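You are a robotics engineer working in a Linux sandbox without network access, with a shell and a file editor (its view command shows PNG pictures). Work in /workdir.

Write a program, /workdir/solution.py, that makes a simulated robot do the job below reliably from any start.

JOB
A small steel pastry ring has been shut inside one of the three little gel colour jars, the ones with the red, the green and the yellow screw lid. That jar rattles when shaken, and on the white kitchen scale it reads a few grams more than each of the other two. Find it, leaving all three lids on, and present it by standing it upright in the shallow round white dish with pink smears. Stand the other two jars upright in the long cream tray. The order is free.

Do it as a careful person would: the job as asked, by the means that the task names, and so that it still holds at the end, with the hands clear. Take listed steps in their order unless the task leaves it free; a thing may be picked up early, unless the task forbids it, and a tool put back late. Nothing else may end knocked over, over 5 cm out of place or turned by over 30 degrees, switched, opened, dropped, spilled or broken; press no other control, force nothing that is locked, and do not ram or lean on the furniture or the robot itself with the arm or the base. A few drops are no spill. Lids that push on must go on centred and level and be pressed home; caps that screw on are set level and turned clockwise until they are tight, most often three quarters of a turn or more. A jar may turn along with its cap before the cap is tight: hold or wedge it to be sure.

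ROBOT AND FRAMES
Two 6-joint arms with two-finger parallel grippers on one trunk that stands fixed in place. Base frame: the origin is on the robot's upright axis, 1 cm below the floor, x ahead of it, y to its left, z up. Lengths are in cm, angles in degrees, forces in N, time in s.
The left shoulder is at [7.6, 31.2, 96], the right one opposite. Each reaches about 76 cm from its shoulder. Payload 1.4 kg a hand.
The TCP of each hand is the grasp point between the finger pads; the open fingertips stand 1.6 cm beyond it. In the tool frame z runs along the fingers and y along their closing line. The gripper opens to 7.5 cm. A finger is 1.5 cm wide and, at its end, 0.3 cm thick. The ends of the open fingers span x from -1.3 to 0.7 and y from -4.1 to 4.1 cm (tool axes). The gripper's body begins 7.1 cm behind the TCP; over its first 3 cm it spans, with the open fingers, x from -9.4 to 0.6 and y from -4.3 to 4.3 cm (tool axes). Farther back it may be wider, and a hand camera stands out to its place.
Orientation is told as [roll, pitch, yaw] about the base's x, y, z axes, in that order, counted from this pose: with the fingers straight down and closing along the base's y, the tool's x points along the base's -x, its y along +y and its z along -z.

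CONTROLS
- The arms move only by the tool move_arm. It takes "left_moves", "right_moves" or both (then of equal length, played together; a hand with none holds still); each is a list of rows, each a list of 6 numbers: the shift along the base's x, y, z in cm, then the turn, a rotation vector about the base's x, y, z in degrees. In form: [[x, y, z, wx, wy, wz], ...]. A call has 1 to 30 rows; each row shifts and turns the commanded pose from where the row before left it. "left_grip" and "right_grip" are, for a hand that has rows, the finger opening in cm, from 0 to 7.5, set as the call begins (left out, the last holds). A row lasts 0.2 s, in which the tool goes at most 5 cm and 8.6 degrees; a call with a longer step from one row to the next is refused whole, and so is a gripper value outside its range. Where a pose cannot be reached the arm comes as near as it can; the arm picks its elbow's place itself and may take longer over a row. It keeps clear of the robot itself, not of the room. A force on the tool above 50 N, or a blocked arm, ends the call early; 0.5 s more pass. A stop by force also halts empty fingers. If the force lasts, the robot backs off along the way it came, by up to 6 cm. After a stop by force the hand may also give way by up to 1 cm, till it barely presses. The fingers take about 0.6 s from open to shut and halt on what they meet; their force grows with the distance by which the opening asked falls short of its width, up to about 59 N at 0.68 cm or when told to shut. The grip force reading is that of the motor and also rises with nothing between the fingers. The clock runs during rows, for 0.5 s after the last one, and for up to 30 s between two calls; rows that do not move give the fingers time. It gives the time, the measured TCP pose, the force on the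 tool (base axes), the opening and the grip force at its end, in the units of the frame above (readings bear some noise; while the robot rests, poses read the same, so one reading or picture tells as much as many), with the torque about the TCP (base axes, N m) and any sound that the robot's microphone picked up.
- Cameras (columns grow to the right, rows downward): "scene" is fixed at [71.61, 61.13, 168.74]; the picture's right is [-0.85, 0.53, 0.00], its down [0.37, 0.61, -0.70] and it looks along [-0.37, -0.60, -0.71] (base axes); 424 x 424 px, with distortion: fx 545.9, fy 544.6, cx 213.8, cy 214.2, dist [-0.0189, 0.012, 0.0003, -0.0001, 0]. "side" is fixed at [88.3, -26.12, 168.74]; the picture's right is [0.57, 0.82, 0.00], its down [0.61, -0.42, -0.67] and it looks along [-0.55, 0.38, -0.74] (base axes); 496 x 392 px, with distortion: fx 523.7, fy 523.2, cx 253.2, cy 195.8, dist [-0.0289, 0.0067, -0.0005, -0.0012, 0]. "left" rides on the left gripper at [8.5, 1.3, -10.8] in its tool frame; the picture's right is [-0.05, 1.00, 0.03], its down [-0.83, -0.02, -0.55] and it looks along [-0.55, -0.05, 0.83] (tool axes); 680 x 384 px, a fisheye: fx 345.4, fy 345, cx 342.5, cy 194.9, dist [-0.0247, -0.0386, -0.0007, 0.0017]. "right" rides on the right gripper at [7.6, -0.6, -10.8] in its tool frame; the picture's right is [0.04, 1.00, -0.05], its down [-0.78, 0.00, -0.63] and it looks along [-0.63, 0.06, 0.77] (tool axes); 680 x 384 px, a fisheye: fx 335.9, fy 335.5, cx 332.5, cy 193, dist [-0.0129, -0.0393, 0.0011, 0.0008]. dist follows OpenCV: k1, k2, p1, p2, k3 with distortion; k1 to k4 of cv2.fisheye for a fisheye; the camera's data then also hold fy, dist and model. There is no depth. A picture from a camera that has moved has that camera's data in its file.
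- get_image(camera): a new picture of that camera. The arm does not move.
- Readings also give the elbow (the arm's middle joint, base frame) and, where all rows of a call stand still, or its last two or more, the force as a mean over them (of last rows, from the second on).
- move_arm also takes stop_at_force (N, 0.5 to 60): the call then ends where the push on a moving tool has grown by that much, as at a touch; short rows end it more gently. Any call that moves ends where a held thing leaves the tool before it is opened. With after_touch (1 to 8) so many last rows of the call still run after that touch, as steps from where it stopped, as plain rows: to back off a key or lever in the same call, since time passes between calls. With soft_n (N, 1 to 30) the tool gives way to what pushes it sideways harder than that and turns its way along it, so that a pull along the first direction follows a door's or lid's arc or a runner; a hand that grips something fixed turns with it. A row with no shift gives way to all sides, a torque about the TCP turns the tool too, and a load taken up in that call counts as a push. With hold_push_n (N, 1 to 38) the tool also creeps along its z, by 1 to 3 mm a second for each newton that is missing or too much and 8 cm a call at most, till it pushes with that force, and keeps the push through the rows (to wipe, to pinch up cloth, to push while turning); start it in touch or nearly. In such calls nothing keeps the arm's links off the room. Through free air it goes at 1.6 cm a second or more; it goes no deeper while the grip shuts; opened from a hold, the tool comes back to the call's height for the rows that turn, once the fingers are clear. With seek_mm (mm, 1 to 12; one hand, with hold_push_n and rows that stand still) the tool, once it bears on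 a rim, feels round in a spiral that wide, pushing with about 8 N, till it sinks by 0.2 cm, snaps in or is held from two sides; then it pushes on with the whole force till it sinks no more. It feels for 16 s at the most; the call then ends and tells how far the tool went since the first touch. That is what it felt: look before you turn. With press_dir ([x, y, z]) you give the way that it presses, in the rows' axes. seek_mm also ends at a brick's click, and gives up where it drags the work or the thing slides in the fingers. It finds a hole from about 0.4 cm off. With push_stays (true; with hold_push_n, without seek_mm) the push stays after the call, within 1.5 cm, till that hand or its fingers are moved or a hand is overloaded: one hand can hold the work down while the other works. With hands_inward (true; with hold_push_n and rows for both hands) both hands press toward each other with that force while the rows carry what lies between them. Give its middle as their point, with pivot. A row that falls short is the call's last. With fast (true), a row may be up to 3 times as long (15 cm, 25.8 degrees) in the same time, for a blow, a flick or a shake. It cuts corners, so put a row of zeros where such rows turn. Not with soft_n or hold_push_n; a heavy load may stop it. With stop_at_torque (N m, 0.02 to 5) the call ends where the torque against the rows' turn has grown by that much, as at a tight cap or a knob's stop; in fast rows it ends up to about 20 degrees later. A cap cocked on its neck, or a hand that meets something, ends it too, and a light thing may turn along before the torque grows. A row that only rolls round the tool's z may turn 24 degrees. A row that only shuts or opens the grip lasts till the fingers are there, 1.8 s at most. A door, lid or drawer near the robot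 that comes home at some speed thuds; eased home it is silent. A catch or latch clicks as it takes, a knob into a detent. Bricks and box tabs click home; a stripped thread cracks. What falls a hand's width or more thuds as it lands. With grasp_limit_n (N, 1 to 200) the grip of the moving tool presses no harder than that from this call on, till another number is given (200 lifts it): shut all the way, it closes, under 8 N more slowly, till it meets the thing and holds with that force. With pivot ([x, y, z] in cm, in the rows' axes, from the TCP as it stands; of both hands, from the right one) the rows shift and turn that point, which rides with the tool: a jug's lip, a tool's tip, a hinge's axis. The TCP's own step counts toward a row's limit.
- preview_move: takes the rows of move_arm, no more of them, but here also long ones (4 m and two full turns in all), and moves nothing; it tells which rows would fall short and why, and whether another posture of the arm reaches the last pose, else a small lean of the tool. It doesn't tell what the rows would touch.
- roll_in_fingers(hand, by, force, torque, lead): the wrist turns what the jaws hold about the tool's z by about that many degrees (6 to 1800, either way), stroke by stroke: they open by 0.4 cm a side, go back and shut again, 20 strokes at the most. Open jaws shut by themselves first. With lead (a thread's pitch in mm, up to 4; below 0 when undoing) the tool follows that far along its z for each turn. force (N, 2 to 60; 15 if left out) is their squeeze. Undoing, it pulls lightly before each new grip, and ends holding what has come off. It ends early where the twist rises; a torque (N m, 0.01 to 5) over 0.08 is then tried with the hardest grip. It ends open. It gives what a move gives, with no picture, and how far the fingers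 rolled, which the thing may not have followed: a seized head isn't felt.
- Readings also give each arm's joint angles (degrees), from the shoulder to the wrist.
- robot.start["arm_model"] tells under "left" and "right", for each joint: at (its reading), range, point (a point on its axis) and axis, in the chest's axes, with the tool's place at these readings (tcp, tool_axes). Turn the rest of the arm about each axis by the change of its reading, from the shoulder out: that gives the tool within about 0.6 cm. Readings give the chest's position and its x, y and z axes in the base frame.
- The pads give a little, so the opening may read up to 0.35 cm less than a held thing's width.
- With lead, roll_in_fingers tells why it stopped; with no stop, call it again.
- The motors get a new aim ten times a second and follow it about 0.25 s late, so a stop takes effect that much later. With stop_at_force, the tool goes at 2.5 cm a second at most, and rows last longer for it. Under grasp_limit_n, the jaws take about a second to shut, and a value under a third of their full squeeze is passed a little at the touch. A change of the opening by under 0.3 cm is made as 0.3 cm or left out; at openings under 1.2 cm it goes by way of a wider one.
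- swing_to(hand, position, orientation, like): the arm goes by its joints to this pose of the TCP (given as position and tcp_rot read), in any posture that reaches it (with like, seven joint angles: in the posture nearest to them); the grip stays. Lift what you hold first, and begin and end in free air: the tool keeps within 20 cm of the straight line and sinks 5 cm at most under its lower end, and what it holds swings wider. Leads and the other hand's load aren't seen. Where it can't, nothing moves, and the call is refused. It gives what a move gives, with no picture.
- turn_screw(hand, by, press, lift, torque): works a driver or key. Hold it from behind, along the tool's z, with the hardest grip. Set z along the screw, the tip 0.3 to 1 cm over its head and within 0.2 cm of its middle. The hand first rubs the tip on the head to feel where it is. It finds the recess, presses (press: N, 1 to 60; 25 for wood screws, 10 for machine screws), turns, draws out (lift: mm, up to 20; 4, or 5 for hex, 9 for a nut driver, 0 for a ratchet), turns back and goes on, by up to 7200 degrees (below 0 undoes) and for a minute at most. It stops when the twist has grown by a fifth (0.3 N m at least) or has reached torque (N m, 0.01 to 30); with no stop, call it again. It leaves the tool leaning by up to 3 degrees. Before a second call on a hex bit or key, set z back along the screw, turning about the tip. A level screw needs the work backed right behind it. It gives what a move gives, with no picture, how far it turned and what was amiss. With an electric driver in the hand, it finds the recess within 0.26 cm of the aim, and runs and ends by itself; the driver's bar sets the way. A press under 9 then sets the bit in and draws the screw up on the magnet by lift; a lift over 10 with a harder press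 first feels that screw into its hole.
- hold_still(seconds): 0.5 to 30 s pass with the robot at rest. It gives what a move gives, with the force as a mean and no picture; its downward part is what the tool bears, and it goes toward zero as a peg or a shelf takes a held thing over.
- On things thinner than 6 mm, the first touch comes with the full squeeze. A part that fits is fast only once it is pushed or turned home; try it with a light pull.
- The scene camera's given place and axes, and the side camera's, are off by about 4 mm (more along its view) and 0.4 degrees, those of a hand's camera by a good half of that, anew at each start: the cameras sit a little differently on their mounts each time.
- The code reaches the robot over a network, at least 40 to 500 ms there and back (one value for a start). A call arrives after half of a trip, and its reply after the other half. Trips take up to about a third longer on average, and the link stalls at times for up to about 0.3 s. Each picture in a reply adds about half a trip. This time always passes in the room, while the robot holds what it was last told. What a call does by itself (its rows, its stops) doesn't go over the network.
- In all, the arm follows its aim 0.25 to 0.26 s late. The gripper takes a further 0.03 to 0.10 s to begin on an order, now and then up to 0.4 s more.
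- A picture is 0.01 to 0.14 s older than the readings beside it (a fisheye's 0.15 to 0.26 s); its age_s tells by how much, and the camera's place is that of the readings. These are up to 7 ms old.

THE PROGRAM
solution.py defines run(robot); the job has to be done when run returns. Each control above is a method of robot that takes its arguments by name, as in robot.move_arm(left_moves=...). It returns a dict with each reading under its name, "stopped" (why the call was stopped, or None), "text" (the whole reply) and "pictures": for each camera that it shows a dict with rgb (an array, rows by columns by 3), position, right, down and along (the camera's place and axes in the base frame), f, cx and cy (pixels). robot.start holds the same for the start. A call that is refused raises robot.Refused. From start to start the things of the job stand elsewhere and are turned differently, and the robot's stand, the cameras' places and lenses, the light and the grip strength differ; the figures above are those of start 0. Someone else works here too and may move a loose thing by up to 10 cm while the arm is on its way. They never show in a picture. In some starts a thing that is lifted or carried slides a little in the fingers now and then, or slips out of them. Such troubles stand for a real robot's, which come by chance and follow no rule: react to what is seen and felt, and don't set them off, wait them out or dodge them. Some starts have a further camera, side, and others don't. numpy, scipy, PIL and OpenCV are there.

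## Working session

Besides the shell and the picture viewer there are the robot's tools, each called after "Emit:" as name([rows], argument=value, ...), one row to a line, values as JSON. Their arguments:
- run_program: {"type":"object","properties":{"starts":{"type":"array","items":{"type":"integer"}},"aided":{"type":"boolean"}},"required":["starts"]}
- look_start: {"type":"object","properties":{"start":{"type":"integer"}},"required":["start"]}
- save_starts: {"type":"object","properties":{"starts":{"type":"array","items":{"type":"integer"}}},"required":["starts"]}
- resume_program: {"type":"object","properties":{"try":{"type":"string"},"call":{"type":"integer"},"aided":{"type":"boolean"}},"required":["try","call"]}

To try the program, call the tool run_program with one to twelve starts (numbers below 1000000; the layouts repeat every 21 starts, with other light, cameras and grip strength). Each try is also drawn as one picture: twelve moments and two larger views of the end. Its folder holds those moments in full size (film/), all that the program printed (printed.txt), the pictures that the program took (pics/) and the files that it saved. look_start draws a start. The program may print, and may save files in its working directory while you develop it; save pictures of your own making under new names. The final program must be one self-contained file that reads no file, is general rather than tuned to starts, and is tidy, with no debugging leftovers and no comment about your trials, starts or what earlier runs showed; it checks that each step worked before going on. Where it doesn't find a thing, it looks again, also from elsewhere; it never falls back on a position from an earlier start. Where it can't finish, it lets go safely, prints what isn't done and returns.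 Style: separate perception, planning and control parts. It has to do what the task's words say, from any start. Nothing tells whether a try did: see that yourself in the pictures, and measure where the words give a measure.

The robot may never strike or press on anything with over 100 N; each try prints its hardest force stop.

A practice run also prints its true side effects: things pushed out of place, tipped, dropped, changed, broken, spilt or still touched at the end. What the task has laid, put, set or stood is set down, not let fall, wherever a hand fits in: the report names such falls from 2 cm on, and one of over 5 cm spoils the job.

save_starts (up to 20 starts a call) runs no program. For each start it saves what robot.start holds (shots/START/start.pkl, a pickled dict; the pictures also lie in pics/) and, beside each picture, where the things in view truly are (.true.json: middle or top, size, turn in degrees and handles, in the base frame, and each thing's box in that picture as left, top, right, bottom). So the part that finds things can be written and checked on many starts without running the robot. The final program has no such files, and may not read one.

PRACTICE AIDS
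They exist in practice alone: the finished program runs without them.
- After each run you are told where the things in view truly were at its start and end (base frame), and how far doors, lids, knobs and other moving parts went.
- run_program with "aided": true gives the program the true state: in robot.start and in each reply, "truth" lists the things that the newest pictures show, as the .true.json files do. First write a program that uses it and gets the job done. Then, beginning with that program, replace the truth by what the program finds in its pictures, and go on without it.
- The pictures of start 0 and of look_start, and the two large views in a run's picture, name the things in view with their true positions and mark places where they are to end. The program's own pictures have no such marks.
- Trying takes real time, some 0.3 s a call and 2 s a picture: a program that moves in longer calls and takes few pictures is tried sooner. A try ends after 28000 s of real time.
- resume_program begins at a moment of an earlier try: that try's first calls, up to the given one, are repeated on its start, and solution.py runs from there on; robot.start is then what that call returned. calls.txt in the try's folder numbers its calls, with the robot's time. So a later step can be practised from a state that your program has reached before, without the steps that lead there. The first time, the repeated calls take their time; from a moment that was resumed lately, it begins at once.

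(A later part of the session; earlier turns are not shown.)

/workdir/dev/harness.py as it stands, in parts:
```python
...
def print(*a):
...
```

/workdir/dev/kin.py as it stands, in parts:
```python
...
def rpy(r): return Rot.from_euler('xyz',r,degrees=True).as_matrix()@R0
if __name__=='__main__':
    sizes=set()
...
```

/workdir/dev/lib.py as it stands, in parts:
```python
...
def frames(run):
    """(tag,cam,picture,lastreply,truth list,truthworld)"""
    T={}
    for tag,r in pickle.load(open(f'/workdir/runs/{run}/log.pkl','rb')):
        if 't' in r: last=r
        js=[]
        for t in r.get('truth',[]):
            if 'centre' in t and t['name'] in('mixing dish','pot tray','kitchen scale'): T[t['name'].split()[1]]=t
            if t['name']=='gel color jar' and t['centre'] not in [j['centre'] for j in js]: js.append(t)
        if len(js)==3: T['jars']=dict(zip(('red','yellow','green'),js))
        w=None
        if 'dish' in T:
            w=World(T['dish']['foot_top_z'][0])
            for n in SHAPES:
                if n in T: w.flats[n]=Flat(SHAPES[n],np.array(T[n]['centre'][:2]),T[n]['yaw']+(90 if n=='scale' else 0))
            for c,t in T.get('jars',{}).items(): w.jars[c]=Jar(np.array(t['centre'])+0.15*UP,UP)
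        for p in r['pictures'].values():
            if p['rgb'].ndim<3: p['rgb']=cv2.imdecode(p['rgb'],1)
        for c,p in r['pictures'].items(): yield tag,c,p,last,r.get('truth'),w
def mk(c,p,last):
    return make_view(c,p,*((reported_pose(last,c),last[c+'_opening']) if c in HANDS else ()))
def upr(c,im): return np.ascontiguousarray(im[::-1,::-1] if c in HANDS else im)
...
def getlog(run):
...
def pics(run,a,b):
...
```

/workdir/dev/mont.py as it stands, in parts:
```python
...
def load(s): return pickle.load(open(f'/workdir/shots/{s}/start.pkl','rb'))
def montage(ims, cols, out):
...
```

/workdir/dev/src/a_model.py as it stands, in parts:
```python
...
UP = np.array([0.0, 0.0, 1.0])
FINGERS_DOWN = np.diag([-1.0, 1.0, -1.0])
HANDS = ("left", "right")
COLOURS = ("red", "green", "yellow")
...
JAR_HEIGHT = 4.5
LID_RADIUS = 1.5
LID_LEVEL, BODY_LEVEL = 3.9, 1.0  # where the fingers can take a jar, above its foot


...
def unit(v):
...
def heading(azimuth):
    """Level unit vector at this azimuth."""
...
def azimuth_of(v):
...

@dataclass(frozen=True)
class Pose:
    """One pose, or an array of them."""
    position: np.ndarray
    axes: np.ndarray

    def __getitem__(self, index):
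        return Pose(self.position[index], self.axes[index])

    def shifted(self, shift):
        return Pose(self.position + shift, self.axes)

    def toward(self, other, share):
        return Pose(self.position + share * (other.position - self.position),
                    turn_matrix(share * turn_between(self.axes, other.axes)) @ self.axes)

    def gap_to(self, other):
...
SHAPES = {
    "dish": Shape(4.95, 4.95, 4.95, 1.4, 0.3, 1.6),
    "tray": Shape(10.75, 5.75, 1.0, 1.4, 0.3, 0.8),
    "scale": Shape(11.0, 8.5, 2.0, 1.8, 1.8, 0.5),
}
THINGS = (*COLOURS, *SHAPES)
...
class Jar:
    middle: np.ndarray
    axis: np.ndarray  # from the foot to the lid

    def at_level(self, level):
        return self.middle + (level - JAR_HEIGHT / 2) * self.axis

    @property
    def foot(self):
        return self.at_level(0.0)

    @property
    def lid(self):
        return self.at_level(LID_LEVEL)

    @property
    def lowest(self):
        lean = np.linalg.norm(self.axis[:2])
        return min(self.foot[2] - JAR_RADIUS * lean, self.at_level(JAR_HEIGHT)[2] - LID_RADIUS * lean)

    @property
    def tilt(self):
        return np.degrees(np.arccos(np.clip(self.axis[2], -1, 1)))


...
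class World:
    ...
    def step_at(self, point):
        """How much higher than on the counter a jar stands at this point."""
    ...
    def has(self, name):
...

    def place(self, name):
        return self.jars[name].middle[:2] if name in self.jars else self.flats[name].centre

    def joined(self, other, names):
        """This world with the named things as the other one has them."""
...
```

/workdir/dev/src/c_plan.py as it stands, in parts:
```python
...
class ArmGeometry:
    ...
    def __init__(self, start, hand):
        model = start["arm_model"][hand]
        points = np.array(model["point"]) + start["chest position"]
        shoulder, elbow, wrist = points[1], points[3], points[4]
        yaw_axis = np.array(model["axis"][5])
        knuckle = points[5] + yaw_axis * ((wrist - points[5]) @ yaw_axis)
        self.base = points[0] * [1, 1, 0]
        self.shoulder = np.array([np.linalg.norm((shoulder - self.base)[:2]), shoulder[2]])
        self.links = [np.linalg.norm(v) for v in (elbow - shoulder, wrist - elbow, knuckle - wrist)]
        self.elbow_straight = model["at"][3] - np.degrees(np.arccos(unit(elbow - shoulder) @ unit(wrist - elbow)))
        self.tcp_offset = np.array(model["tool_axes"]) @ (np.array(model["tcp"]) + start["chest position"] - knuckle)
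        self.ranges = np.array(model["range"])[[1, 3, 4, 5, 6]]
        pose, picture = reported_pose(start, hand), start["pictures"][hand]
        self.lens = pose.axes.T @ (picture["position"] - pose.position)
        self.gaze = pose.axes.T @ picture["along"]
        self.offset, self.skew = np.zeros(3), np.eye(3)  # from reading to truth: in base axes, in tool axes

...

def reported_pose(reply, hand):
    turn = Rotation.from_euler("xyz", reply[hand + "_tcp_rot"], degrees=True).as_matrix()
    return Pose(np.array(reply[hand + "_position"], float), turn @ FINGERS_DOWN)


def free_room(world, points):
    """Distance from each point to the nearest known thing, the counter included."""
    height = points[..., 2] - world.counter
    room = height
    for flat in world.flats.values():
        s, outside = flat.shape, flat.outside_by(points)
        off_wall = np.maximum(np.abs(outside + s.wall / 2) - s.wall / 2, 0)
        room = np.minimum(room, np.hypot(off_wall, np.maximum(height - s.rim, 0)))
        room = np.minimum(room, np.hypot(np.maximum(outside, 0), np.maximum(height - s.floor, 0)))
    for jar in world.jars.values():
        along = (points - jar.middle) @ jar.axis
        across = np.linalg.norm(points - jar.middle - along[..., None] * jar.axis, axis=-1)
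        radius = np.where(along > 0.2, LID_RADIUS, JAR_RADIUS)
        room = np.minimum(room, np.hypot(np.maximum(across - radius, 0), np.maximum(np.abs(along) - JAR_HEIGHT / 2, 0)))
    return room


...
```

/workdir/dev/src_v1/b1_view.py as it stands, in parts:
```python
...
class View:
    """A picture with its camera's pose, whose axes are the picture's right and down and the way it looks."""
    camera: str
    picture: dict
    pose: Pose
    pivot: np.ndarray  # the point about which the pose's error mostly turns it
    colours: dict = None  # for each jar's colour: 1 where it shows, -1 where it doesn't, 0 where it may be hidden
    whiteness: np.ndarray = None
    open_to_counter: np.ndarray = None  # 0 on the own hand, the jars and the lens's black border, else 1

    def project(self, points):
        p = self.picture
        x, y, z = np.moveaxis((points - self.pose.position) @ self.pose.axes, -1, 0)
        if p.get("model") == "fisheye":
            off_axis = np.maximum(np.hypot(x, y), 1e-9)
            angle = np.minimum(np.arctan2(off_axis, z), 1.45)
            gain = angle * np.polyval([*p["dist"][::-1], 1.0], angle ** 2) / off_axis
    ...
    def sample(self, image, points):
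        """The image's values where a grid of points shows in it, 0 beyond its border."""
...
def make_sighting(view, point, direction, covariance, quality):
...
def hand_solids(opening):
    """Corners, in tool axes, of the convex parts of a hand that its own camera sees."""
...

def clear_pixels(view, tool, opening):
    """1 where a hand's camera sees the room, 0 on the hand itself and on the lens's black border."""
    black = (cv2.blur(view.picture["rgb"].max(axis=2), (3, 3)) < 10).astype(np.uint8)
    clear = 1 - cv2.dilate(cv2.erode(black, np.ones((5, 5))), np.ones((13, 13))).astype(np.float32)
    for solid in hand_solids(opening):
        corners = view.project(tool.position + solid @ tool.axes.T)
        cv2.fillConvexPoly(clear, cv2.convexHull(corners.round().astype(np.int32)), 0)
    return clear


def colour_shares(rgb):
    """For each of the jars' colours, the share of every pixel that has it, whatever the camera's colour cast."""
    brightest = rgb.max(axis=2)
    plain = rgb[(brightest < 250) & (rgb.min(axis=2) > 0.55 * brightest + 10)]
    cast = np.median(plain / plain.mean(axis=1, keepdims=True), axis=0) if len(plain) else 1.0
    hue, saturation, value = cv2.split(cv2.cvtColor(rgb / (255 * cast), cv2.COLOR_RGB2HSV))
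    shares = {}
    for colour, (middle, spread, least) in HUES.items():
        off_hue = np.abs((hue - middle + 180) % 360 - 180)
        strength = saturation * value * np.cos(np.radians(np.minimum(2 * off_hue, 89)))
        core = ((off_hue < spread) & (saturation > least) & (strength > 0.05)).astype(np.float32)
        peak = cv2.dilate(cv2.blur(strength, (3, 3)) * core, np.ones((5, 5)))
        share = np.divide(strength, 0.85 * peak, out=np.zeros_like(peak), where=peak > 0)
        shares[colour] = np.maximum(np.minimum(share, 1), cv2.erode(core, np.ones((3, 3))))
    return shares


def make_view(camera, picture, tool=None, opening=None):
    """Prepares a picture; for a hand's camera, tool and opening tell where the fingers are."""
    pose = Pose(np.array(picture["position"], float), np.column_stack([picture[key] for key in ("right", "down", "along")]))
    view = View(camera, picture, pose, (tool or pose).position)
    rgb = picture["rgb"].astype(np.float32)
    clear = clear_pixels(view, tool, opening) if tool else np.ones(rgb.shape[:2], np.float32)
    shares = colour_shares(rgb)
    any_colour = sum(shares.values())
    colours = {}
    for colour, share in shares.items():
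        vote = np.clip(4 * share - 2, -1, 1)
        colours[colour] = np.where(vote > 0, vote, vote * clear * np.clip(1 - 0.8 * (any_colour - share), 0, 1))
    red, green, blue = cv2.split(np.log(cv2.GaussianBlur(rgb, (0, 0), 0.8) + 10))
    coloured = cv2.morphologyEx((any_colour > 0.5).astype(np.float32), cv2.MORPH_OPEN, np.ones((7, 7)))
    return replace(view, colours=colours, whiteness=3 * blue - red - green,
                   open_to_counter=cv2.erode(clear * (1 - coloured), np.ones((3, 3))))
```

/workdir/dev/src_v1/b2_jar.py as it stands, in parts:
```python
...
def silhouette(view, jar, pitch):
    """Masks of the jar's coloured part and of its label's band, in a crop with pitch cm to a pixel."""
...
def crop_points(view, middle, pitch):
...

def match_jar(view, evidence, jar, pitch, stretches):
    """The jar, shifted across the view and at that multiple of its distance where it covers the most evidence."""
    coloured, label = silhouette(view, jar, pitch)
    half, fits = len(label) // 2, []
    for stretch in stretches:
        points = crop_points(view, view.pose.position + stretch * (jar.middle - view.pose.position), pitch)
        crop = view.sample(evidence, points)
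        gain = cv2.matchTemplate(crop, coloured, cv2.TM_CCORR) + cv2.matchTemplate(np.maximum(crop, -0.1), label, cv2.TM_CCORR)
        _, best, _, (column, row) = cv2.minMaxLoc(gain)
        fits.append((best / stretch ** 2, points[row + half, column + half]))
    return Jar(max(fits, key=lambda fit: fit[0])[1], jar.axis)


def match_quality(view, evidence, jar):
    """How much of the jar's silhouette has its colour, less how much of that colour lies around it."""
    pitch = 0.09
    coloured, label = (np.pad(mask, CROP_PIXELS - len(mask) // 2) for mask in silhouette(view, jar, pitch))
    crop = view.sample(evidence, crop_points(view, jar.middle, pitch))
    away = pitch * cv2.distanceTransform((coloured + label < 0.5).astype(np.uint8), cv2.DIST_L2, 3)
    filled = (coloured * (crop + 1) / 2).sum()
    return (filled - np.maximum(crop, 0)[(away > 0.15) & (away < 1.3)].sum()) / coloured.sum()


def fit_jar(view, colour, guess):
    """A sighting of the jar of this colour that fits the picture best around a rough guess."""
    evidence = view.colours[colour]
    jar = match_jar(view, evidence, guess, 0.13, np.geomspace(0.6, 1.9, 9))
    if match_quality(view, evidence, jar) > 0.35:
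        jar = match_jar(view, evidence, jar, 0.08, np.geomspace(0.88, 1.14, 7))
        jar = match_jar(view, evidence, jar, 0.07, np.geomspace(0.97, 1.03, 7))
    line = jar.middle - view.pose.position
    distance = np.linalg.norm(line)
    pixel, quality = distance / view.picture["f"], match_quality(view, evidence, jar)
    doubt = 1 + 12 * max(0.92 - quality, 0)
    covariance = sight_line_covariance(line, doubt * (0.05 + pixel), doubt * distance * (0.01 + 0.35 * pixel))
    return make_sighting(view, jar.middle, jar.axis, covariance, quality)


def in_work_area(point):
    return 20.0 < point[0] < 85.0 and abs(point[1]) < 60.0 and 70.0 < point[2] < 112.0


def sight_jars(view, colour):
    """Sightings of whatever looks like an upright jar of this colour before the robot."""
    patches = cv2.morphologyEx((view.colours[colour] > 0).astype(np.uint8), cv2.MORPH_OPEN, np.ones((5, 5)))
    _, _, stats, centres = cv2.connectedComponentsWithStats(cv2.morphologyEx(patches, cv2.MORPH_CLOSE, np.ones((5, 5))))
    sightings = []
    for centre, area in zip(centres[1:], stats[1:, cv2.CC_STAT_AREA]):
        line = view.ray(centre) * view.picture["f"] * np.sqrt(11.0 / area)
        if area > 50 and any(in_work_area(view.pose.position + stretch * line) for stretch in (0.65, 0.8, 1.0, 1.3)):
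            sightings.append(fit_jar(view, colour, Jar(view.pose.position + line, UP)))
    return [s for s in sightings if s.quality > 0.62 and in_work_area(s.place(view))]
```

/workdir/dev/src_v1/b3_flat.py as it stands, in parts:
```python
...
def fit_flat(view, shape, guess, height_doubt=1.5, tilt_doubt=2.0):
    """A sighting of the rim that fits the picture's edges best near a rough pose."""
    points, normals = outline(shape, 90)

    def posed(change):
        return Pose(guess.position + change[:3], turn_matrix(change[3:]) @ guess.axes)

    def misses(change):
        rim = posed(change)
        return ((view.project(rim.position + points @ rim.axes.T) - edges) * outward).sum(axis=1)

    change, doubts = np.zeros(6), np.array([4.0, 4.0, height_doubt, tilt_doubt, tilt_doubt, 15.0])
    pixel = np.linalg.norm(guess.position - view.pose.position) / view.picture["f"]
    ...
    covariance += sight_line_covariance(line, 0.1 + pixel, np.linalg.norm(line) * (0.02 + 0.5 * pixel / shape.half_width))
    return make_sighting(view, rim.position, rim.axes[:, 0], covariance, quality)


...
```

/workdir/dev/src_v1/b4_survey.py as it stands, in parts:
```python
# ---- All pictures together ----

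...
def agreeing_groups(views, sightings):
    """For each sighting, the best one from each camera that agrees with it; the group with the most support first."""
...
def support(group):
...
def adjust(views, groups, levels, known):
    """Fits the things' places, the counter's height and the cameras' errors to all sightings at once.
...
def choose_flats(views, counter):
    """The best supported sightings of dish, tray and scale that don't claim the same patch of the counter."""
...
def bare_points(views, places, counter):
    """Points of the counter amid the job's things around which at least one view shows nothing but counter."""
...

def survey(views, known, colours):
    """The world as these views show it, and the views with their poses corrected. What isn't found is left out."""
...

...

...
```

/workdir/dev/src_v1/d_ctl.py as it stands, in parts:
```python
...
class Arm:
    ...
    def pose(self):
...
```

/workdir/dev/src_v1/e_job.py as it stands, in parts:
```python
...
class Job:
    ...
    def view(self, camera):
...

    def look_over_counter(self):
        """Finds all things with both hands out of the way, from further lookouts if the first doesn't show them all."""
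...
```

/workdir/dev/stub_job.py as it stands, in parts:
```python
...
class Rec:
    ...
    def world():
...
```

View /workdir/dev/m0.png

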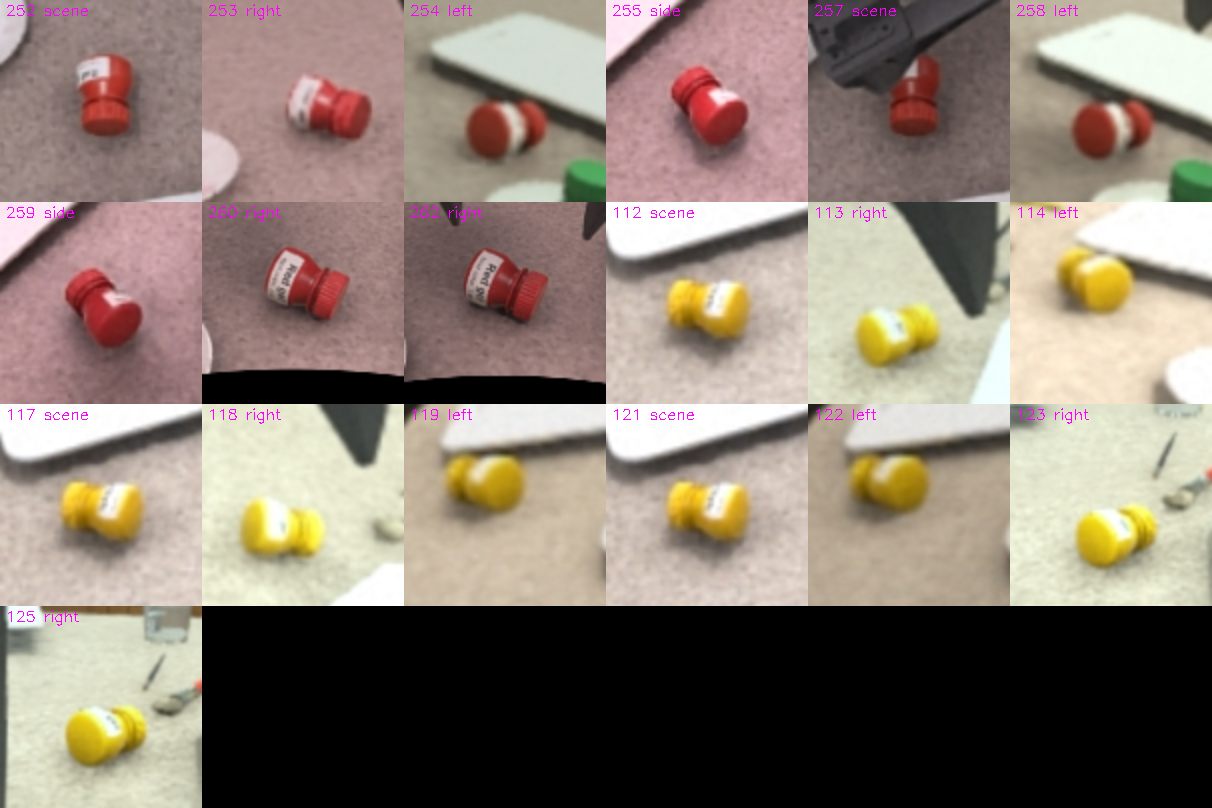

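```bash
cd /workdir/dev; python3 - <<'E'
s=open('src/b1_view.py').read()
old=s[s.index("def clear_pixels("):s.index("def colour_shares(")]
new='''def clear_pixels(view, postures):
    """1 where the camera sees the room, 0 on the arms and on a hand camera's black border."""
    clear = np.ones(view.picture["rgb"].shape[:2], np.float32)
    for hand, posture in postures.items():
        if hand == view.camera:
            black = (cv2.blur(view.picture["rgb"].max(axis=2), (3, 3)) < 10).astype(np.uint8)
            clear *= 1 - cv2.dilate(cv2.erode(black, np.ones((5, 5))), np.ones((13, 13)))
            solids = [posture.tool.position + solid @ posture.tool.axes.T for solid in hand_solids(posture.opening)]
        else:
            solids = arm_solids(posture)
        for solid in solids:
            cv2.fillConvexPoly(clear, cv2.convexHull(view.project(solid).round().astype(np.int32)), 0)
    return clear


'''
s=s.replace(old,'''def arm_solids(posture):
    """Corners, in the base frame, of convex solids for an arm's forearm and wrist."""
    ball = unit(np.array([(x, y, z) for x in (-1, 0, 1) for y in (-1, 0, 1) for z in (-1, 0, 1) if x or y or z]))
    wrist, palm = (posture.tool.position + posture.tool.axes @ point for point in (WRIST, PALM))
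    return [np.concatenate([wrist + 4.0 * ball, end + 4.0 * ball]) for end in (posture.elbow, palm)]


'''+new)
s=s.replace('''def make_view(camera, picture, tool=None, opening=None):
    """Prepares a picture; for a hand's camera, tool and opening tell where the fingers are."""''','''def make_view(camera, picture, postures):
    """Prepares a picture that was taken with the arms in these postures."""''')
s=s.replace("view = View(camera, picture, pose, (tool or pose).position)","view = View(camera, picture, pose, (postures[camera].tool if camera in postures else pose).position)")
s=s.replace("clear = clear_pixels(view, tool, opening) if tool else np.ones(rgb.shape[:2], np.float32)","clear = clear_pixels(view, postures)")
s=s.replace('''

@dataclass(frozen=True)
class View:''','''WRIST, PALM = (-4.5, 0.0, -26.0), (-4.5, 0.0, -8.0)  # in tool axes


@dataclass(frozen=True)
class View:''',1)
s=s.replace("# 0 on the own hand, the jars","# 0 on the arms, the jars")
open('src/b1_view.py','w').write(s)

s=open('src/a_model.py').read()
s=s.replace('''@dataclass(frozen=True)
class Shape:''','''@dataclass(frozen=True)
class Posture:
    """An arm as its readings tell it."""
    tool: Pose
    elbow: np.ndarray
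    opening: float


def posture_in(reply, hand):
    turn = Rotation.from_euler("xyz", reply[hand + "_tcp_rot"], degrees=True).as_matrix()
    tool = Pose(np.array(reply[hand + "_position"], float), turn @ FINGERS_DOWN)
    return Posture(tool, np.array(reply[hand + "_elbow"], float), reply[hand + "_opening"])


@dataclass(frozen=True)
class Shape:''')
open('src/a_model.py','w').write(s)
s=open('src/c_plan.py').read()
s=s.replace(s[s.index("def reported_pose("):s.index("def free_room(")],"").replace("reported_pose(start, hand)","posture_in(start, hand).tool")
open('src/c_plan.py','w').write(s)
s=open('src/d_ctl.py').read()
s=s.replace('''    @property
    def reading(self):
        return reported_pose(self.reply, self.hand)
''','''    @property
    def posture(self):
        return posture_in(self.reply, self.hand)

    @property
    def reading(self):
        return self.posture.tool
''')
open('src/d_ctl.py','w').write(s)
s=open('lib.py').read()
s=s.replace("return make_view(c,p,*((reported_pose(last,c),last[c+'_opening']) if c in HANDS else ()))","return make_view(c,p,{h:posture_in(last,h) for h in HANDS})")
open('lib.py','w').write(s)
E
python3 - <<'E'
exec(open('/workdir/dev/lib.py').read())
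st=load(0)
for h in HANDS:
    m=st['arm_model'][h];A=np.array(m['tool_axes']);P=np.array(m['point'])
    print([(A@(p-m['tcp'])).round(1) for p in P[3:]])
ims=[]
for run,a,b in (('014_start23',32,34),('014_start25',141,143),('014_start28',257,260)):
    for k,c,p,last,T in pics(run,a,b):
        v=mk(c,p,last);im=p['rgb'].copy();m=v.open_to_counter<0.5;im[m]=im[m]*0.6+np.array([0,0,100]);ims.append(cv2.resize(upr(c,im),None,fx=0.7,fy=0.7))
montage(ims,3,'/workdir/dev/m0.png')
E
```

```text
[array([ 15.6, -14.5, -19.1]), array([ -4.4,   0. , -24. ]), array([ -7.6,   2.3, -16.6]), array([ -4.4,  -0. , -13.1])]
[array([ 18.9,   0.3, -33.6]), array([ -4.4,   0.1, -24. ]), array([ -8.4,  -0. , -16.6]), array([ -4.4,  -0. , -13.1])]
```

View /workdir/dev/m0.png

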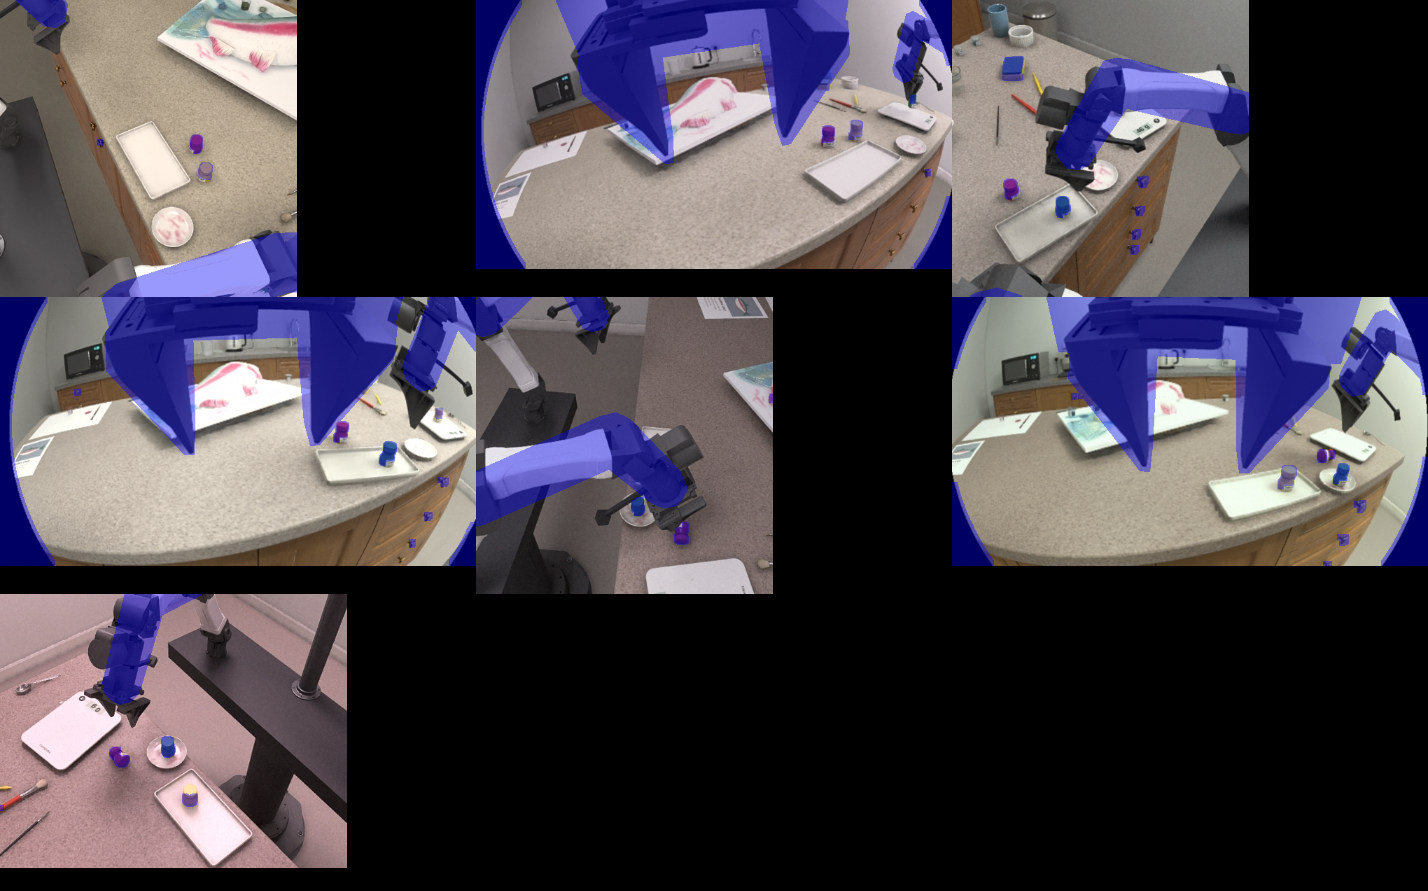

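```bash
cd /workdir/dev; python3 - <<'E'
s=open('src/b1_view.py').read()
s=s.replace("WRIST, PALM = (-4.5, 0.0, -26.0), (-4.5, 0.0, -8.0)","WRIST, PALM = (-4.4, 0.0, -24.0), (-4.4, 0.0, -8.0)")
s=s.replace("    return [np.concatenate([wrist + 4.0 * ball, end + 4.0 * ball]) for end in (posture.elbow, palm)]",
"    return [np.concatenate([end + 4.0 * ball for end in ends])\n            for ends in ((wrist, palm), (wrist, posture.elbow, posture.elbow + 6.0 * UP))]")
open('src/b1_view.py','w').write(s)

s=open('src/b2_jar.py').read()
s=s.replace(s[s.index("def match_jar("):s.index("def match_quality(")],'''def match_jar(view, evidence, jar, pitch, stretches):
    """The area of evidence that the jar covers at best, and the jar there: shifted across the view, and stretched away."""
    coloured, label = silhouette(view, jar, pitch)
    half, fits = len(label) // 2, []
    for stretch in stretches:
        points = crop_points(view, view.pose.position + stretch * (jar.middle - view.pose.position), pitch)
        crop = view.sample(evidence, points)
        gain = cv2.matchTemplate(crop, coloured, cv2.TM_CCORR) + cv2.matchTemplate(np.maximum(crop, -0.1), label, cv2.TM_CCORR)
        _, best, _, (column, row) = cv2.minMaxLoc(gain)
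        fits.append((best * (pitch / stretch) ** 2, Jar(points[row + half, column + half], jar.axis)))
    return max(fits, key=lambda fit: fit[0])


''')
s=s.replace("    jar = match_jar(","    _, jar = match_jar(")
s=s.replace('''def in_work_area(''','''def axis_at(tilt, azimuth):
    return np.cos(np.radians(tilt)) * UP + np.sin(np.radians(tilt)) * heading(azimuth)


def fit_axis(looks, colour):
    """The axis that best explains the jar's outlines, given as views with its middle in each; UP unless clearly not."""
    def area(angles):
        return np.mean([match_jar(view, view.colours[colour], Jar(middle, axis_at(*angles)), 0.1, (0.96, 1.04))[0]
                        for view, middle in looks])

    best = max(((tilt, azimuth) for tilt in (35.0, LYING_TILT) for azimuth in range(0, 360, 30)), key=area)
    for step in (16.0, 16.0, 8.0, 4.0):
        best = max(best + step * np.array([(0, 0), (1, 0), (-1, 0), (0, 1), (0, -1)]), key=area)
    DBG.append((colour, best, area(best) - area((0.0, 0.0)), area(best)))
    return axis_at(*best) if abs(best[0]) > 15.0 and area(best) > area((0.0, 0.0)) + 0.5 else UP

DBG=[]
def in_work_area(''')
s=s.replace('''"""Sightings of whatever looks like an upright jar of this colour before the robot."""''','''"""Sightings of whatever looks like a jar of this colour before the robot, standing or lying."""''')
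s=s.replace('''            sightings.append(fit_jar(view, colour, Jar(view.pose.position + line, UP)))
''','''            sighting = fit_jar(view, colour, Jar(view.pose.position + line, UP))
            if 0.25 < sighting.quality < 0.85:
                lying = [match_jar(view, view.colours[colour], Jar(sighting.place(view), axis_at(LYING_TILT, azimuth)),
                                   0.13, (0.8, 0.9, 1.0)) for azimuth in range(0, 360, 45)]
                other = fit_jar(view, colour, max(lying, key=lambda fit: fit[0])[1])
                sighting = other if other.quality > sighting.quality + 0.08 else sighting
            sightings.append(sighting)
''')
open('src/b2_jar.py','w').write(s)
s=open('src/a_model.py').read()
s=s.replace("LID_RADIUS = 1.5\n","LID_RADIUS = 1.5\nLYING_TILT = 94.0\n")
open('src/a_model.py','w').write(s)
s=open('src/b3_flat.py').read()
s=s.replace("return make_sighting(view, rim.position, rim.axes[:, 0], covariance, quality)","return make_sighting(view, rim.position, rim.axes[:, 0], covariance * (1 + 15 * max(0.8 - quality, 0)) ** 2, quality)")
open('src/b3_flat.py','w').write(s)

s=open('src/b4_survey.py').read()
s=s[:s.index("def survey(")]+'''@dataclass(frozen=True)
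class Survey:
    """The world as some views show it, the views with their poses corrected, and the sightings of each thing."""
    world: World
    views: dict
    groups: dict

    def misfit(self, name, point):
        misses = [(point - s.place(self.views[s.camera])) @ self.views[s.camera].pose.axes for s in self.groups[name]]
        return sum(min(miss @ np.linalg.solve(s.covariance + 0.1 * np.eye(3), miss), 30.0) * s.quality ** 2
                   for s, miss in zip(self.groups[name], misses))

    def shows_moved(self, name, known):
        """Whether the thing is clearly no longer where the known world has it."""
        old, new = known.point(name), self.world.point(name)
        return np.linalg.norm((new - old)[:2]) > 1.5 and self.misfit(name, old) > self.misfit(name, new) + 8.0


def survey(views, known, colours):
    """Finds the jars of these colours and the flat things in the views. What isn't found is left out."""
    groups = {}
    for colour in colours:
        options = agreeing_groups(views, [s for view in views.values() for s in sight_jars(view, colour)])
        if options and support(options[0]) > 0.5:
            groups[colour] = options[0]
    if not groups:
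        return Survey(World(known.counter), views, groups)
    aligned, places, counter = adjust(views, groups, {colour: (JAR_HEIGHT / 2 + 0.3, 0.8) for colour in groups}, known)
    flats, flat_groups = choose_flats(aligned, counter)
    axes, levels = {}, {name: (SHAPES[name].rim, 0.15) for name in flats}
    for colour, group in groups.items():
        standing = [s.quality > 0.9 and (views[s.camera].pose.axes @ s.direction)[2] > 0.9 for s in group]
        looks = [(aligned[s.camera], places[colour]) for s in group]
        axis = axes[colour] = UP if sum(standing) >= min(len(group), NST) else fit_axis(looks, colour)
        level = World(flats=flats).step_at(places[colour]) - Jar(np.zeros(3), axis).lowest
        levels[colour] = level, 0.25 if len(group) > 1 else 0.8
        if axis is not UP:
            groups[colour] = [fit_jar(view, colour, Jar(middle, axis)) for view, middle in looks]
    groups.update(flat_groups)
    aligned, places, counter = adjust(views, groups, levels, known)
    jars = {colour: Jar(places[colour], axis) for colour, axis in axes.items()}
    flats = {name: replace(flat, centre=places[name][:2]) for name, flat in flats.items()}
    return Survey(World(counter, jars, flats, bare_points(aligned, list(places.values()), counter)), aligned, groups)

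NST=2

'''
open('src/b4_survey.py','w').write(s)
s=open('src/a_model.py').read()
s=s.replace('''    def place(self, name):
        return self.jars[name].middle[:2] if name in self.jars else self.flats[name].centre
''','''    def point(self, name):
        """A jar's middle, or the centre of a flat thing's rim."""
        if name in self.jars:
            return self.jars[name].middle
        return np.append(self.flats[name].centre, self.counter + SHAPES[name].rim)

    def place(self, name):
        return self.point(name)[:2]
''')
open('src/a_model.py','w').write(s)
E
cat > ta.py <<'E'
exec(open('lib.py').read())
# replay all surveys and watches of the runs
def sets(run):
    L=getlog(run);cur=[]
    for k,(tag,r,last,T) in enumerate(L):
        kind=tag.split('/')[-1]
        if k and r['pictures'] and kind in('look_over_counter','watch') and not(cur and (list(r['pictures'])[0] in [c[1] for c in cur] or cur[0][5]!=kind)):
            c,p=list(r['pictures'].items())[0];cur.append((k,c,p,last,T,kind))
        elif cur: yield cur;cur=[]
    if cur: yield cur
def main(runs,mx):
  for run in runs:
    w=World();n=0
    for S in sets(run):
        n+=1
        if n>mx: break
        views={c:mk(c,p,last) for k,c,p,last,T,kind in S};k,_,_,last,T,kind=S[-1]
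        cols=[c for c in COLOURS if T[c]['foot_top_z'][0]-T['dish']['foot_top_z'][0]<2.2]
        DBG.clear();t=time.time();s=survey(views,w,cols);t=time.time()-t
        names=[n for n in THINGS if s.world.has(n)]
        if not names: print(run,k,kind,'nothing');continue
        D=np.array([s.world.place(n)-T[n]['centre'][:2] for n in names]);D=np.linalg.norm(D-np.median(D,axis=0),axis=1)
        out=[f'err {n} {d:.1f}' for n,d in zip(names,D) if d>0.8]+['miss '+n for n in (*cols,*SHAPES) if n not in names]
        if kind=='watch': out+=['MOVED '+n for n in names if s.shows_moved(n,w)]
        else:
            w=replace(w.joined(s.world,THINGS),counter=s.world.counter)
            done=[d[0] for d in DBG]
            for c in s.world.jars:
                if c not in done: fit_axis([(s.views[g.camera],s.world.jars[c].middle) for g in s.groups[c]],c)
        out+=[f'TILT {c} {j.tilt:.0f} az {azimuth_of(j.axis):.0f} true {T[c]["tilt"]} {T[c]["yaw"]}' for c,j in s.world.jars.items() if j.tilt>3 or T[c]['tilt']>3]
        out+=[f'ax {c} {b} gain {g:.2f} n{len(s.groups[c])}' for c,b,g,a in DBG if g>0.15]
        if out: print(run[-2:],k,kind[:5],'%.1fs'%t,'; '.join(out),flush=True)
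if __name__=='__main__': main(sys.argv[2:],int(sys.argv[1]))
E
export OMP_NUM_THREADS=1 OPENBLAS_NUM_THREADS=1
python3 ta.py 32 014_start28 014_start23 014_start21 014_start29 014_start31 014_start32 > o1 2>&1 & python3 ta.py 32 014_start34 014_start25 014_start26 014_start22 014_start30 014_start33 > o2 2>&1; wait; cat o1 o2 | cut -c1-200
```

```text
28 255 look_ 3.3s TILT red 94 az -86 true 94 175.0; ax red [ 94. 274.] gain 3.16 n4
28 259 watch 2.5s TILT red 94 az -86 true 94 175.0; ax red [ 94. 274.] gain 3.20 n3
28 268 look_ 3.1s TILT red 94 az -86 true 94 175.0; ax red [ 94. 274.] gain 3.18 n4
28 272 watch 2.6s TILT red 94 az -86 true 94 175.0; ax red [ 94. 274.] gain 3.37 n3
28 281 look_ 3.2s TILT red 94 az -86 true 94 175.0; ax red [ 94. 274.] gain 3.14 n4
28 285 watch 2.7s TILT red 94 az -86 true 94 175.0; ax red [ 94. 274.] gain 3.39 n3
28 294 look_ 3.2s TILT red 94 az -86 true 94 175.0; ax red [ 94. 274.] gain 3.17 n4
21 178 watch 1.8s err yellow 36.4; MOVED yellow; TILT yellow 35 az -14 true 0 -76.0; ax yellow [ 35. 346.] gain 1.68 n2
21 219 watch 1.7s miss green
29 25 watch 1.1s err tray 1.1
29 114 watch 0.8s err tray 1.2
29 123 watch 0.9s err tray 0.8
29 146 watch 1.0s err red 1.1; miss scale
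29 166 watch 0.9s err red 1.1; miss scale
29 181 watch 1.3s err tray 0.8
29 231 watch 0.7s err tray 1.2
29 243 watch 0.7s err tray 0.9
29 268 watch 0.9s err tray 0.9
29 284 watch 0.7s err tray 0.8
31 94 watch 2.1s ax yellow [ 31. 134.] gain 0.35 n2
32 188 watch 1.8s miss yellow
32 200 watch 1.2s miss dish; ax green [27. 90.] gain 0.18 n2
34 25 watch 1.5s miss green; miss scale
34 81 watch 1.4s err dish 0.9
34 114 look_ 2.9s TILT yellow 94 az -18 true 94 -111.0; ax yellow [ 94. 342.] gain 6.43 n3
34 119 look_ 2.9s TILT yellow 94 az -18 true 94 -111.0; ax yellow [ 94. 342.] gain 6.55 n3
34 122 watch 2.1s TILT yellow 94 az -18 true 94 -111.0; ax yellow [ 94. 342.] gain 6.21 n2
34 131 look_ 3.0s TILT yellow 94 az -22 true 94 -111.0; ax yellow [ 94. 338.] gain 6.39 n3
34 136 look_ 2.9s TILT yellow 94 az -18 true 94 -111.0; ax yellow [ 94. 342.] gain 6.53 n3
34 139 watch 2.1s TILT yellow 94 az -18 true 94 -111.0; ax yellow [ 94. 342.] gain 6.24 n2
34 148 look_ 2.8s TILT yellow 94 az -22 true 94 -111.0; ax yellow [ 94. 338.] gain 6.24 n3
34 153 look_ 2.8s TILT yellow 94 az -18 true 94 -111.0; ax yellow [ 94. 342.] gain 6.53 n3
34 158 look_ 2.4s TILT yellow 94 az -18 true 94 -111.0; ax yellow [ 94. 342.] gain 6.03 n3
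34 163 look_ 2.6s TILT yellow 98 az -22 true 94 -111.0; ax yellow [ 98. 338.] gain 5.84 n2
34 168 look_ 2.9s TILT yellow 94 az -18 true 94 -111.0; ax yellow [ 94. 342.] gain 6.60 n3
34 173 look_ 2.9s TILT yellow 94 az -18 true 94 -111.0; ax yellow [ 94. 342.] gain 6.64 n3
34 176 watch 2.1s TILT yellow 94 az -18 true 94 -111.0; ax yellow [ 94. 342.] gain 6.39 n2
34 185 look_ 3.0s TILT yellow 94 az -22 true 94 -111.0; ax yellow [ 94. 338.] gain 6.36 n3
34 190 look_ 3.2s TILT yellow 94 az -18 true 94 -111.0; ax yellow [ 94. 342.] gain 6.59 n3
34 193 watch 2.3s TILT yellow 94 az -18 true 94 -111.0; ax yellow [ 94. 342.] gain 6.15 n2
34 202 look_ 3.0s TILT yellow 94 az -22 true 94 -111.0; ax yellow [ 94. 338.] gain 6.20 n3
34 207 look_ 2.9s TILT yellow 94 az -18 true 94 -111.0; ax yellow [ 94. 342.] gain 6.50 n3
34 212 look_ 2.5s miss tray; TILT yellow 94 az -18 true 94 -111.0; ax yellow [ 94. 342.] gain 6.10 n3
34 217 look_ 2.5s TILT yellow 98 az -22 true 94 -111.0; ax yellow [ 98. 338.] gain 5.92 n2
25 24 watch 1.1s miss scale
25 79 watch 1.3s err tray 1.0; miss scale
25 108 watch 0.7s miss scale
25 142 watch 1.5s err yellow 8.5; err tray 0.9; miss scale; ax yellow [102. 116.] gain 0.20 n1
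25 149 watch 1.3s err yellow 8.4; err tray 0.9; miss scale; ax yellow [ 51. 120.] gain 0.17 n1
25 156 watch 1.5s err yellow 8.8; err tray 1.0; miss scale; ax yellow [ 94. 116.] gain 0.16 n1
25 163 watch 1.6s err yellow 9.2; err tray 0.8; miss scale; ax yellow [102. 116.] gain 0.28 n1
25 170 watch 1.4s err yellow 9.3; err tray 1.1; miss scale; ax yellow [102. 116.] gain 0.26 n1
25 177 watch 1.6s err yellow 9.4; err tray 1.1; miss scale; ax yellow [102. 116.] gain 0.19 n1
25 184 watch 1.4s err yellow 9.2; miss scale; ax yellow [102. 116.] gain 0.32 n1
25 191 watch 1.4s err yellow 9.0; err tray 1.0; miss scale; ax yellow [ 94. 116.] gain 0.22 n1
25 198 watch 1.4s err yellow 9.0; err tray 1.1; miss scale; ax yellow [102. 116.] gain 0.29 n1
26 130 look_ 2.2s ax yellow [27. 18.] gain 0.29 n3
26 140 look_ 2.3s ax yellow [27. 18.] gain 0.26 n3
26 198 watch 1.3s err tray 1.3
22 11 watch 1.7s miss tray
22 96 watch 1.5s miss tray
22 167 watch 1.5s miss red
22 235 watch 1.4s miss tray
22 302 watch 1.9s miss tray
30 251 watch 0.7s miss tray
33 112 watch 1.4s ax yellow [19. 78.] gain 0.34 n2
33 225 watch 1.3s miss yellow
```

```bash
cd /workdir/dev; cat > a2.py <<'E'
exec(open('lib.py').read())
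P=pics('014_start21',176,179)
views={c:mk(c,p,last) for k,c,p,last,T in P}
print(P[0][4]['yellow'])
ims=[]
for c,v in views.items():
    im=v.picture['rgb'].copy()
    for s in sight_jars(v,'yellow'):
        print(c,s.place(v).round(1),round(s.quality,2),(v.pose.axes@s.direction).round(1));cv2.circle(im,tuple(v.project(s.place(v)).astype(int).tolist()),20,(255,0,255),1)
    ims.append(upr(c,im))
montage(ims,3,'m0.png')
E
python3 a2.py
```

```text
{'name': 'gel color jar', 'centre': [39.6, 14.0, 93.5], 'size': [3.6, 3.6, 4.2], 'yaw': -76.0, 'tilt': 0, 'foot_top_z': [91.4, 95.6]}
left [ 38.8 -26.2  70.2] 0.8 [-0.7  0.7 -0.1]
left [38.1 13.8 92.7] 0.94 [ 0. -0.  1.]
side [ 21.6   7.4 107.3] 0.63 [ 0.   1.  -0.1]
side [ 41.7 -14.6  74.8] 0.83 [ 1.   0.  -0.1]
side [ 36.7 -18.5  71.3] 0.67 [-0.  0.  1.]
side [ 26.6 -28.1  86.3] 0.64 [-0.  0.  1.]
```

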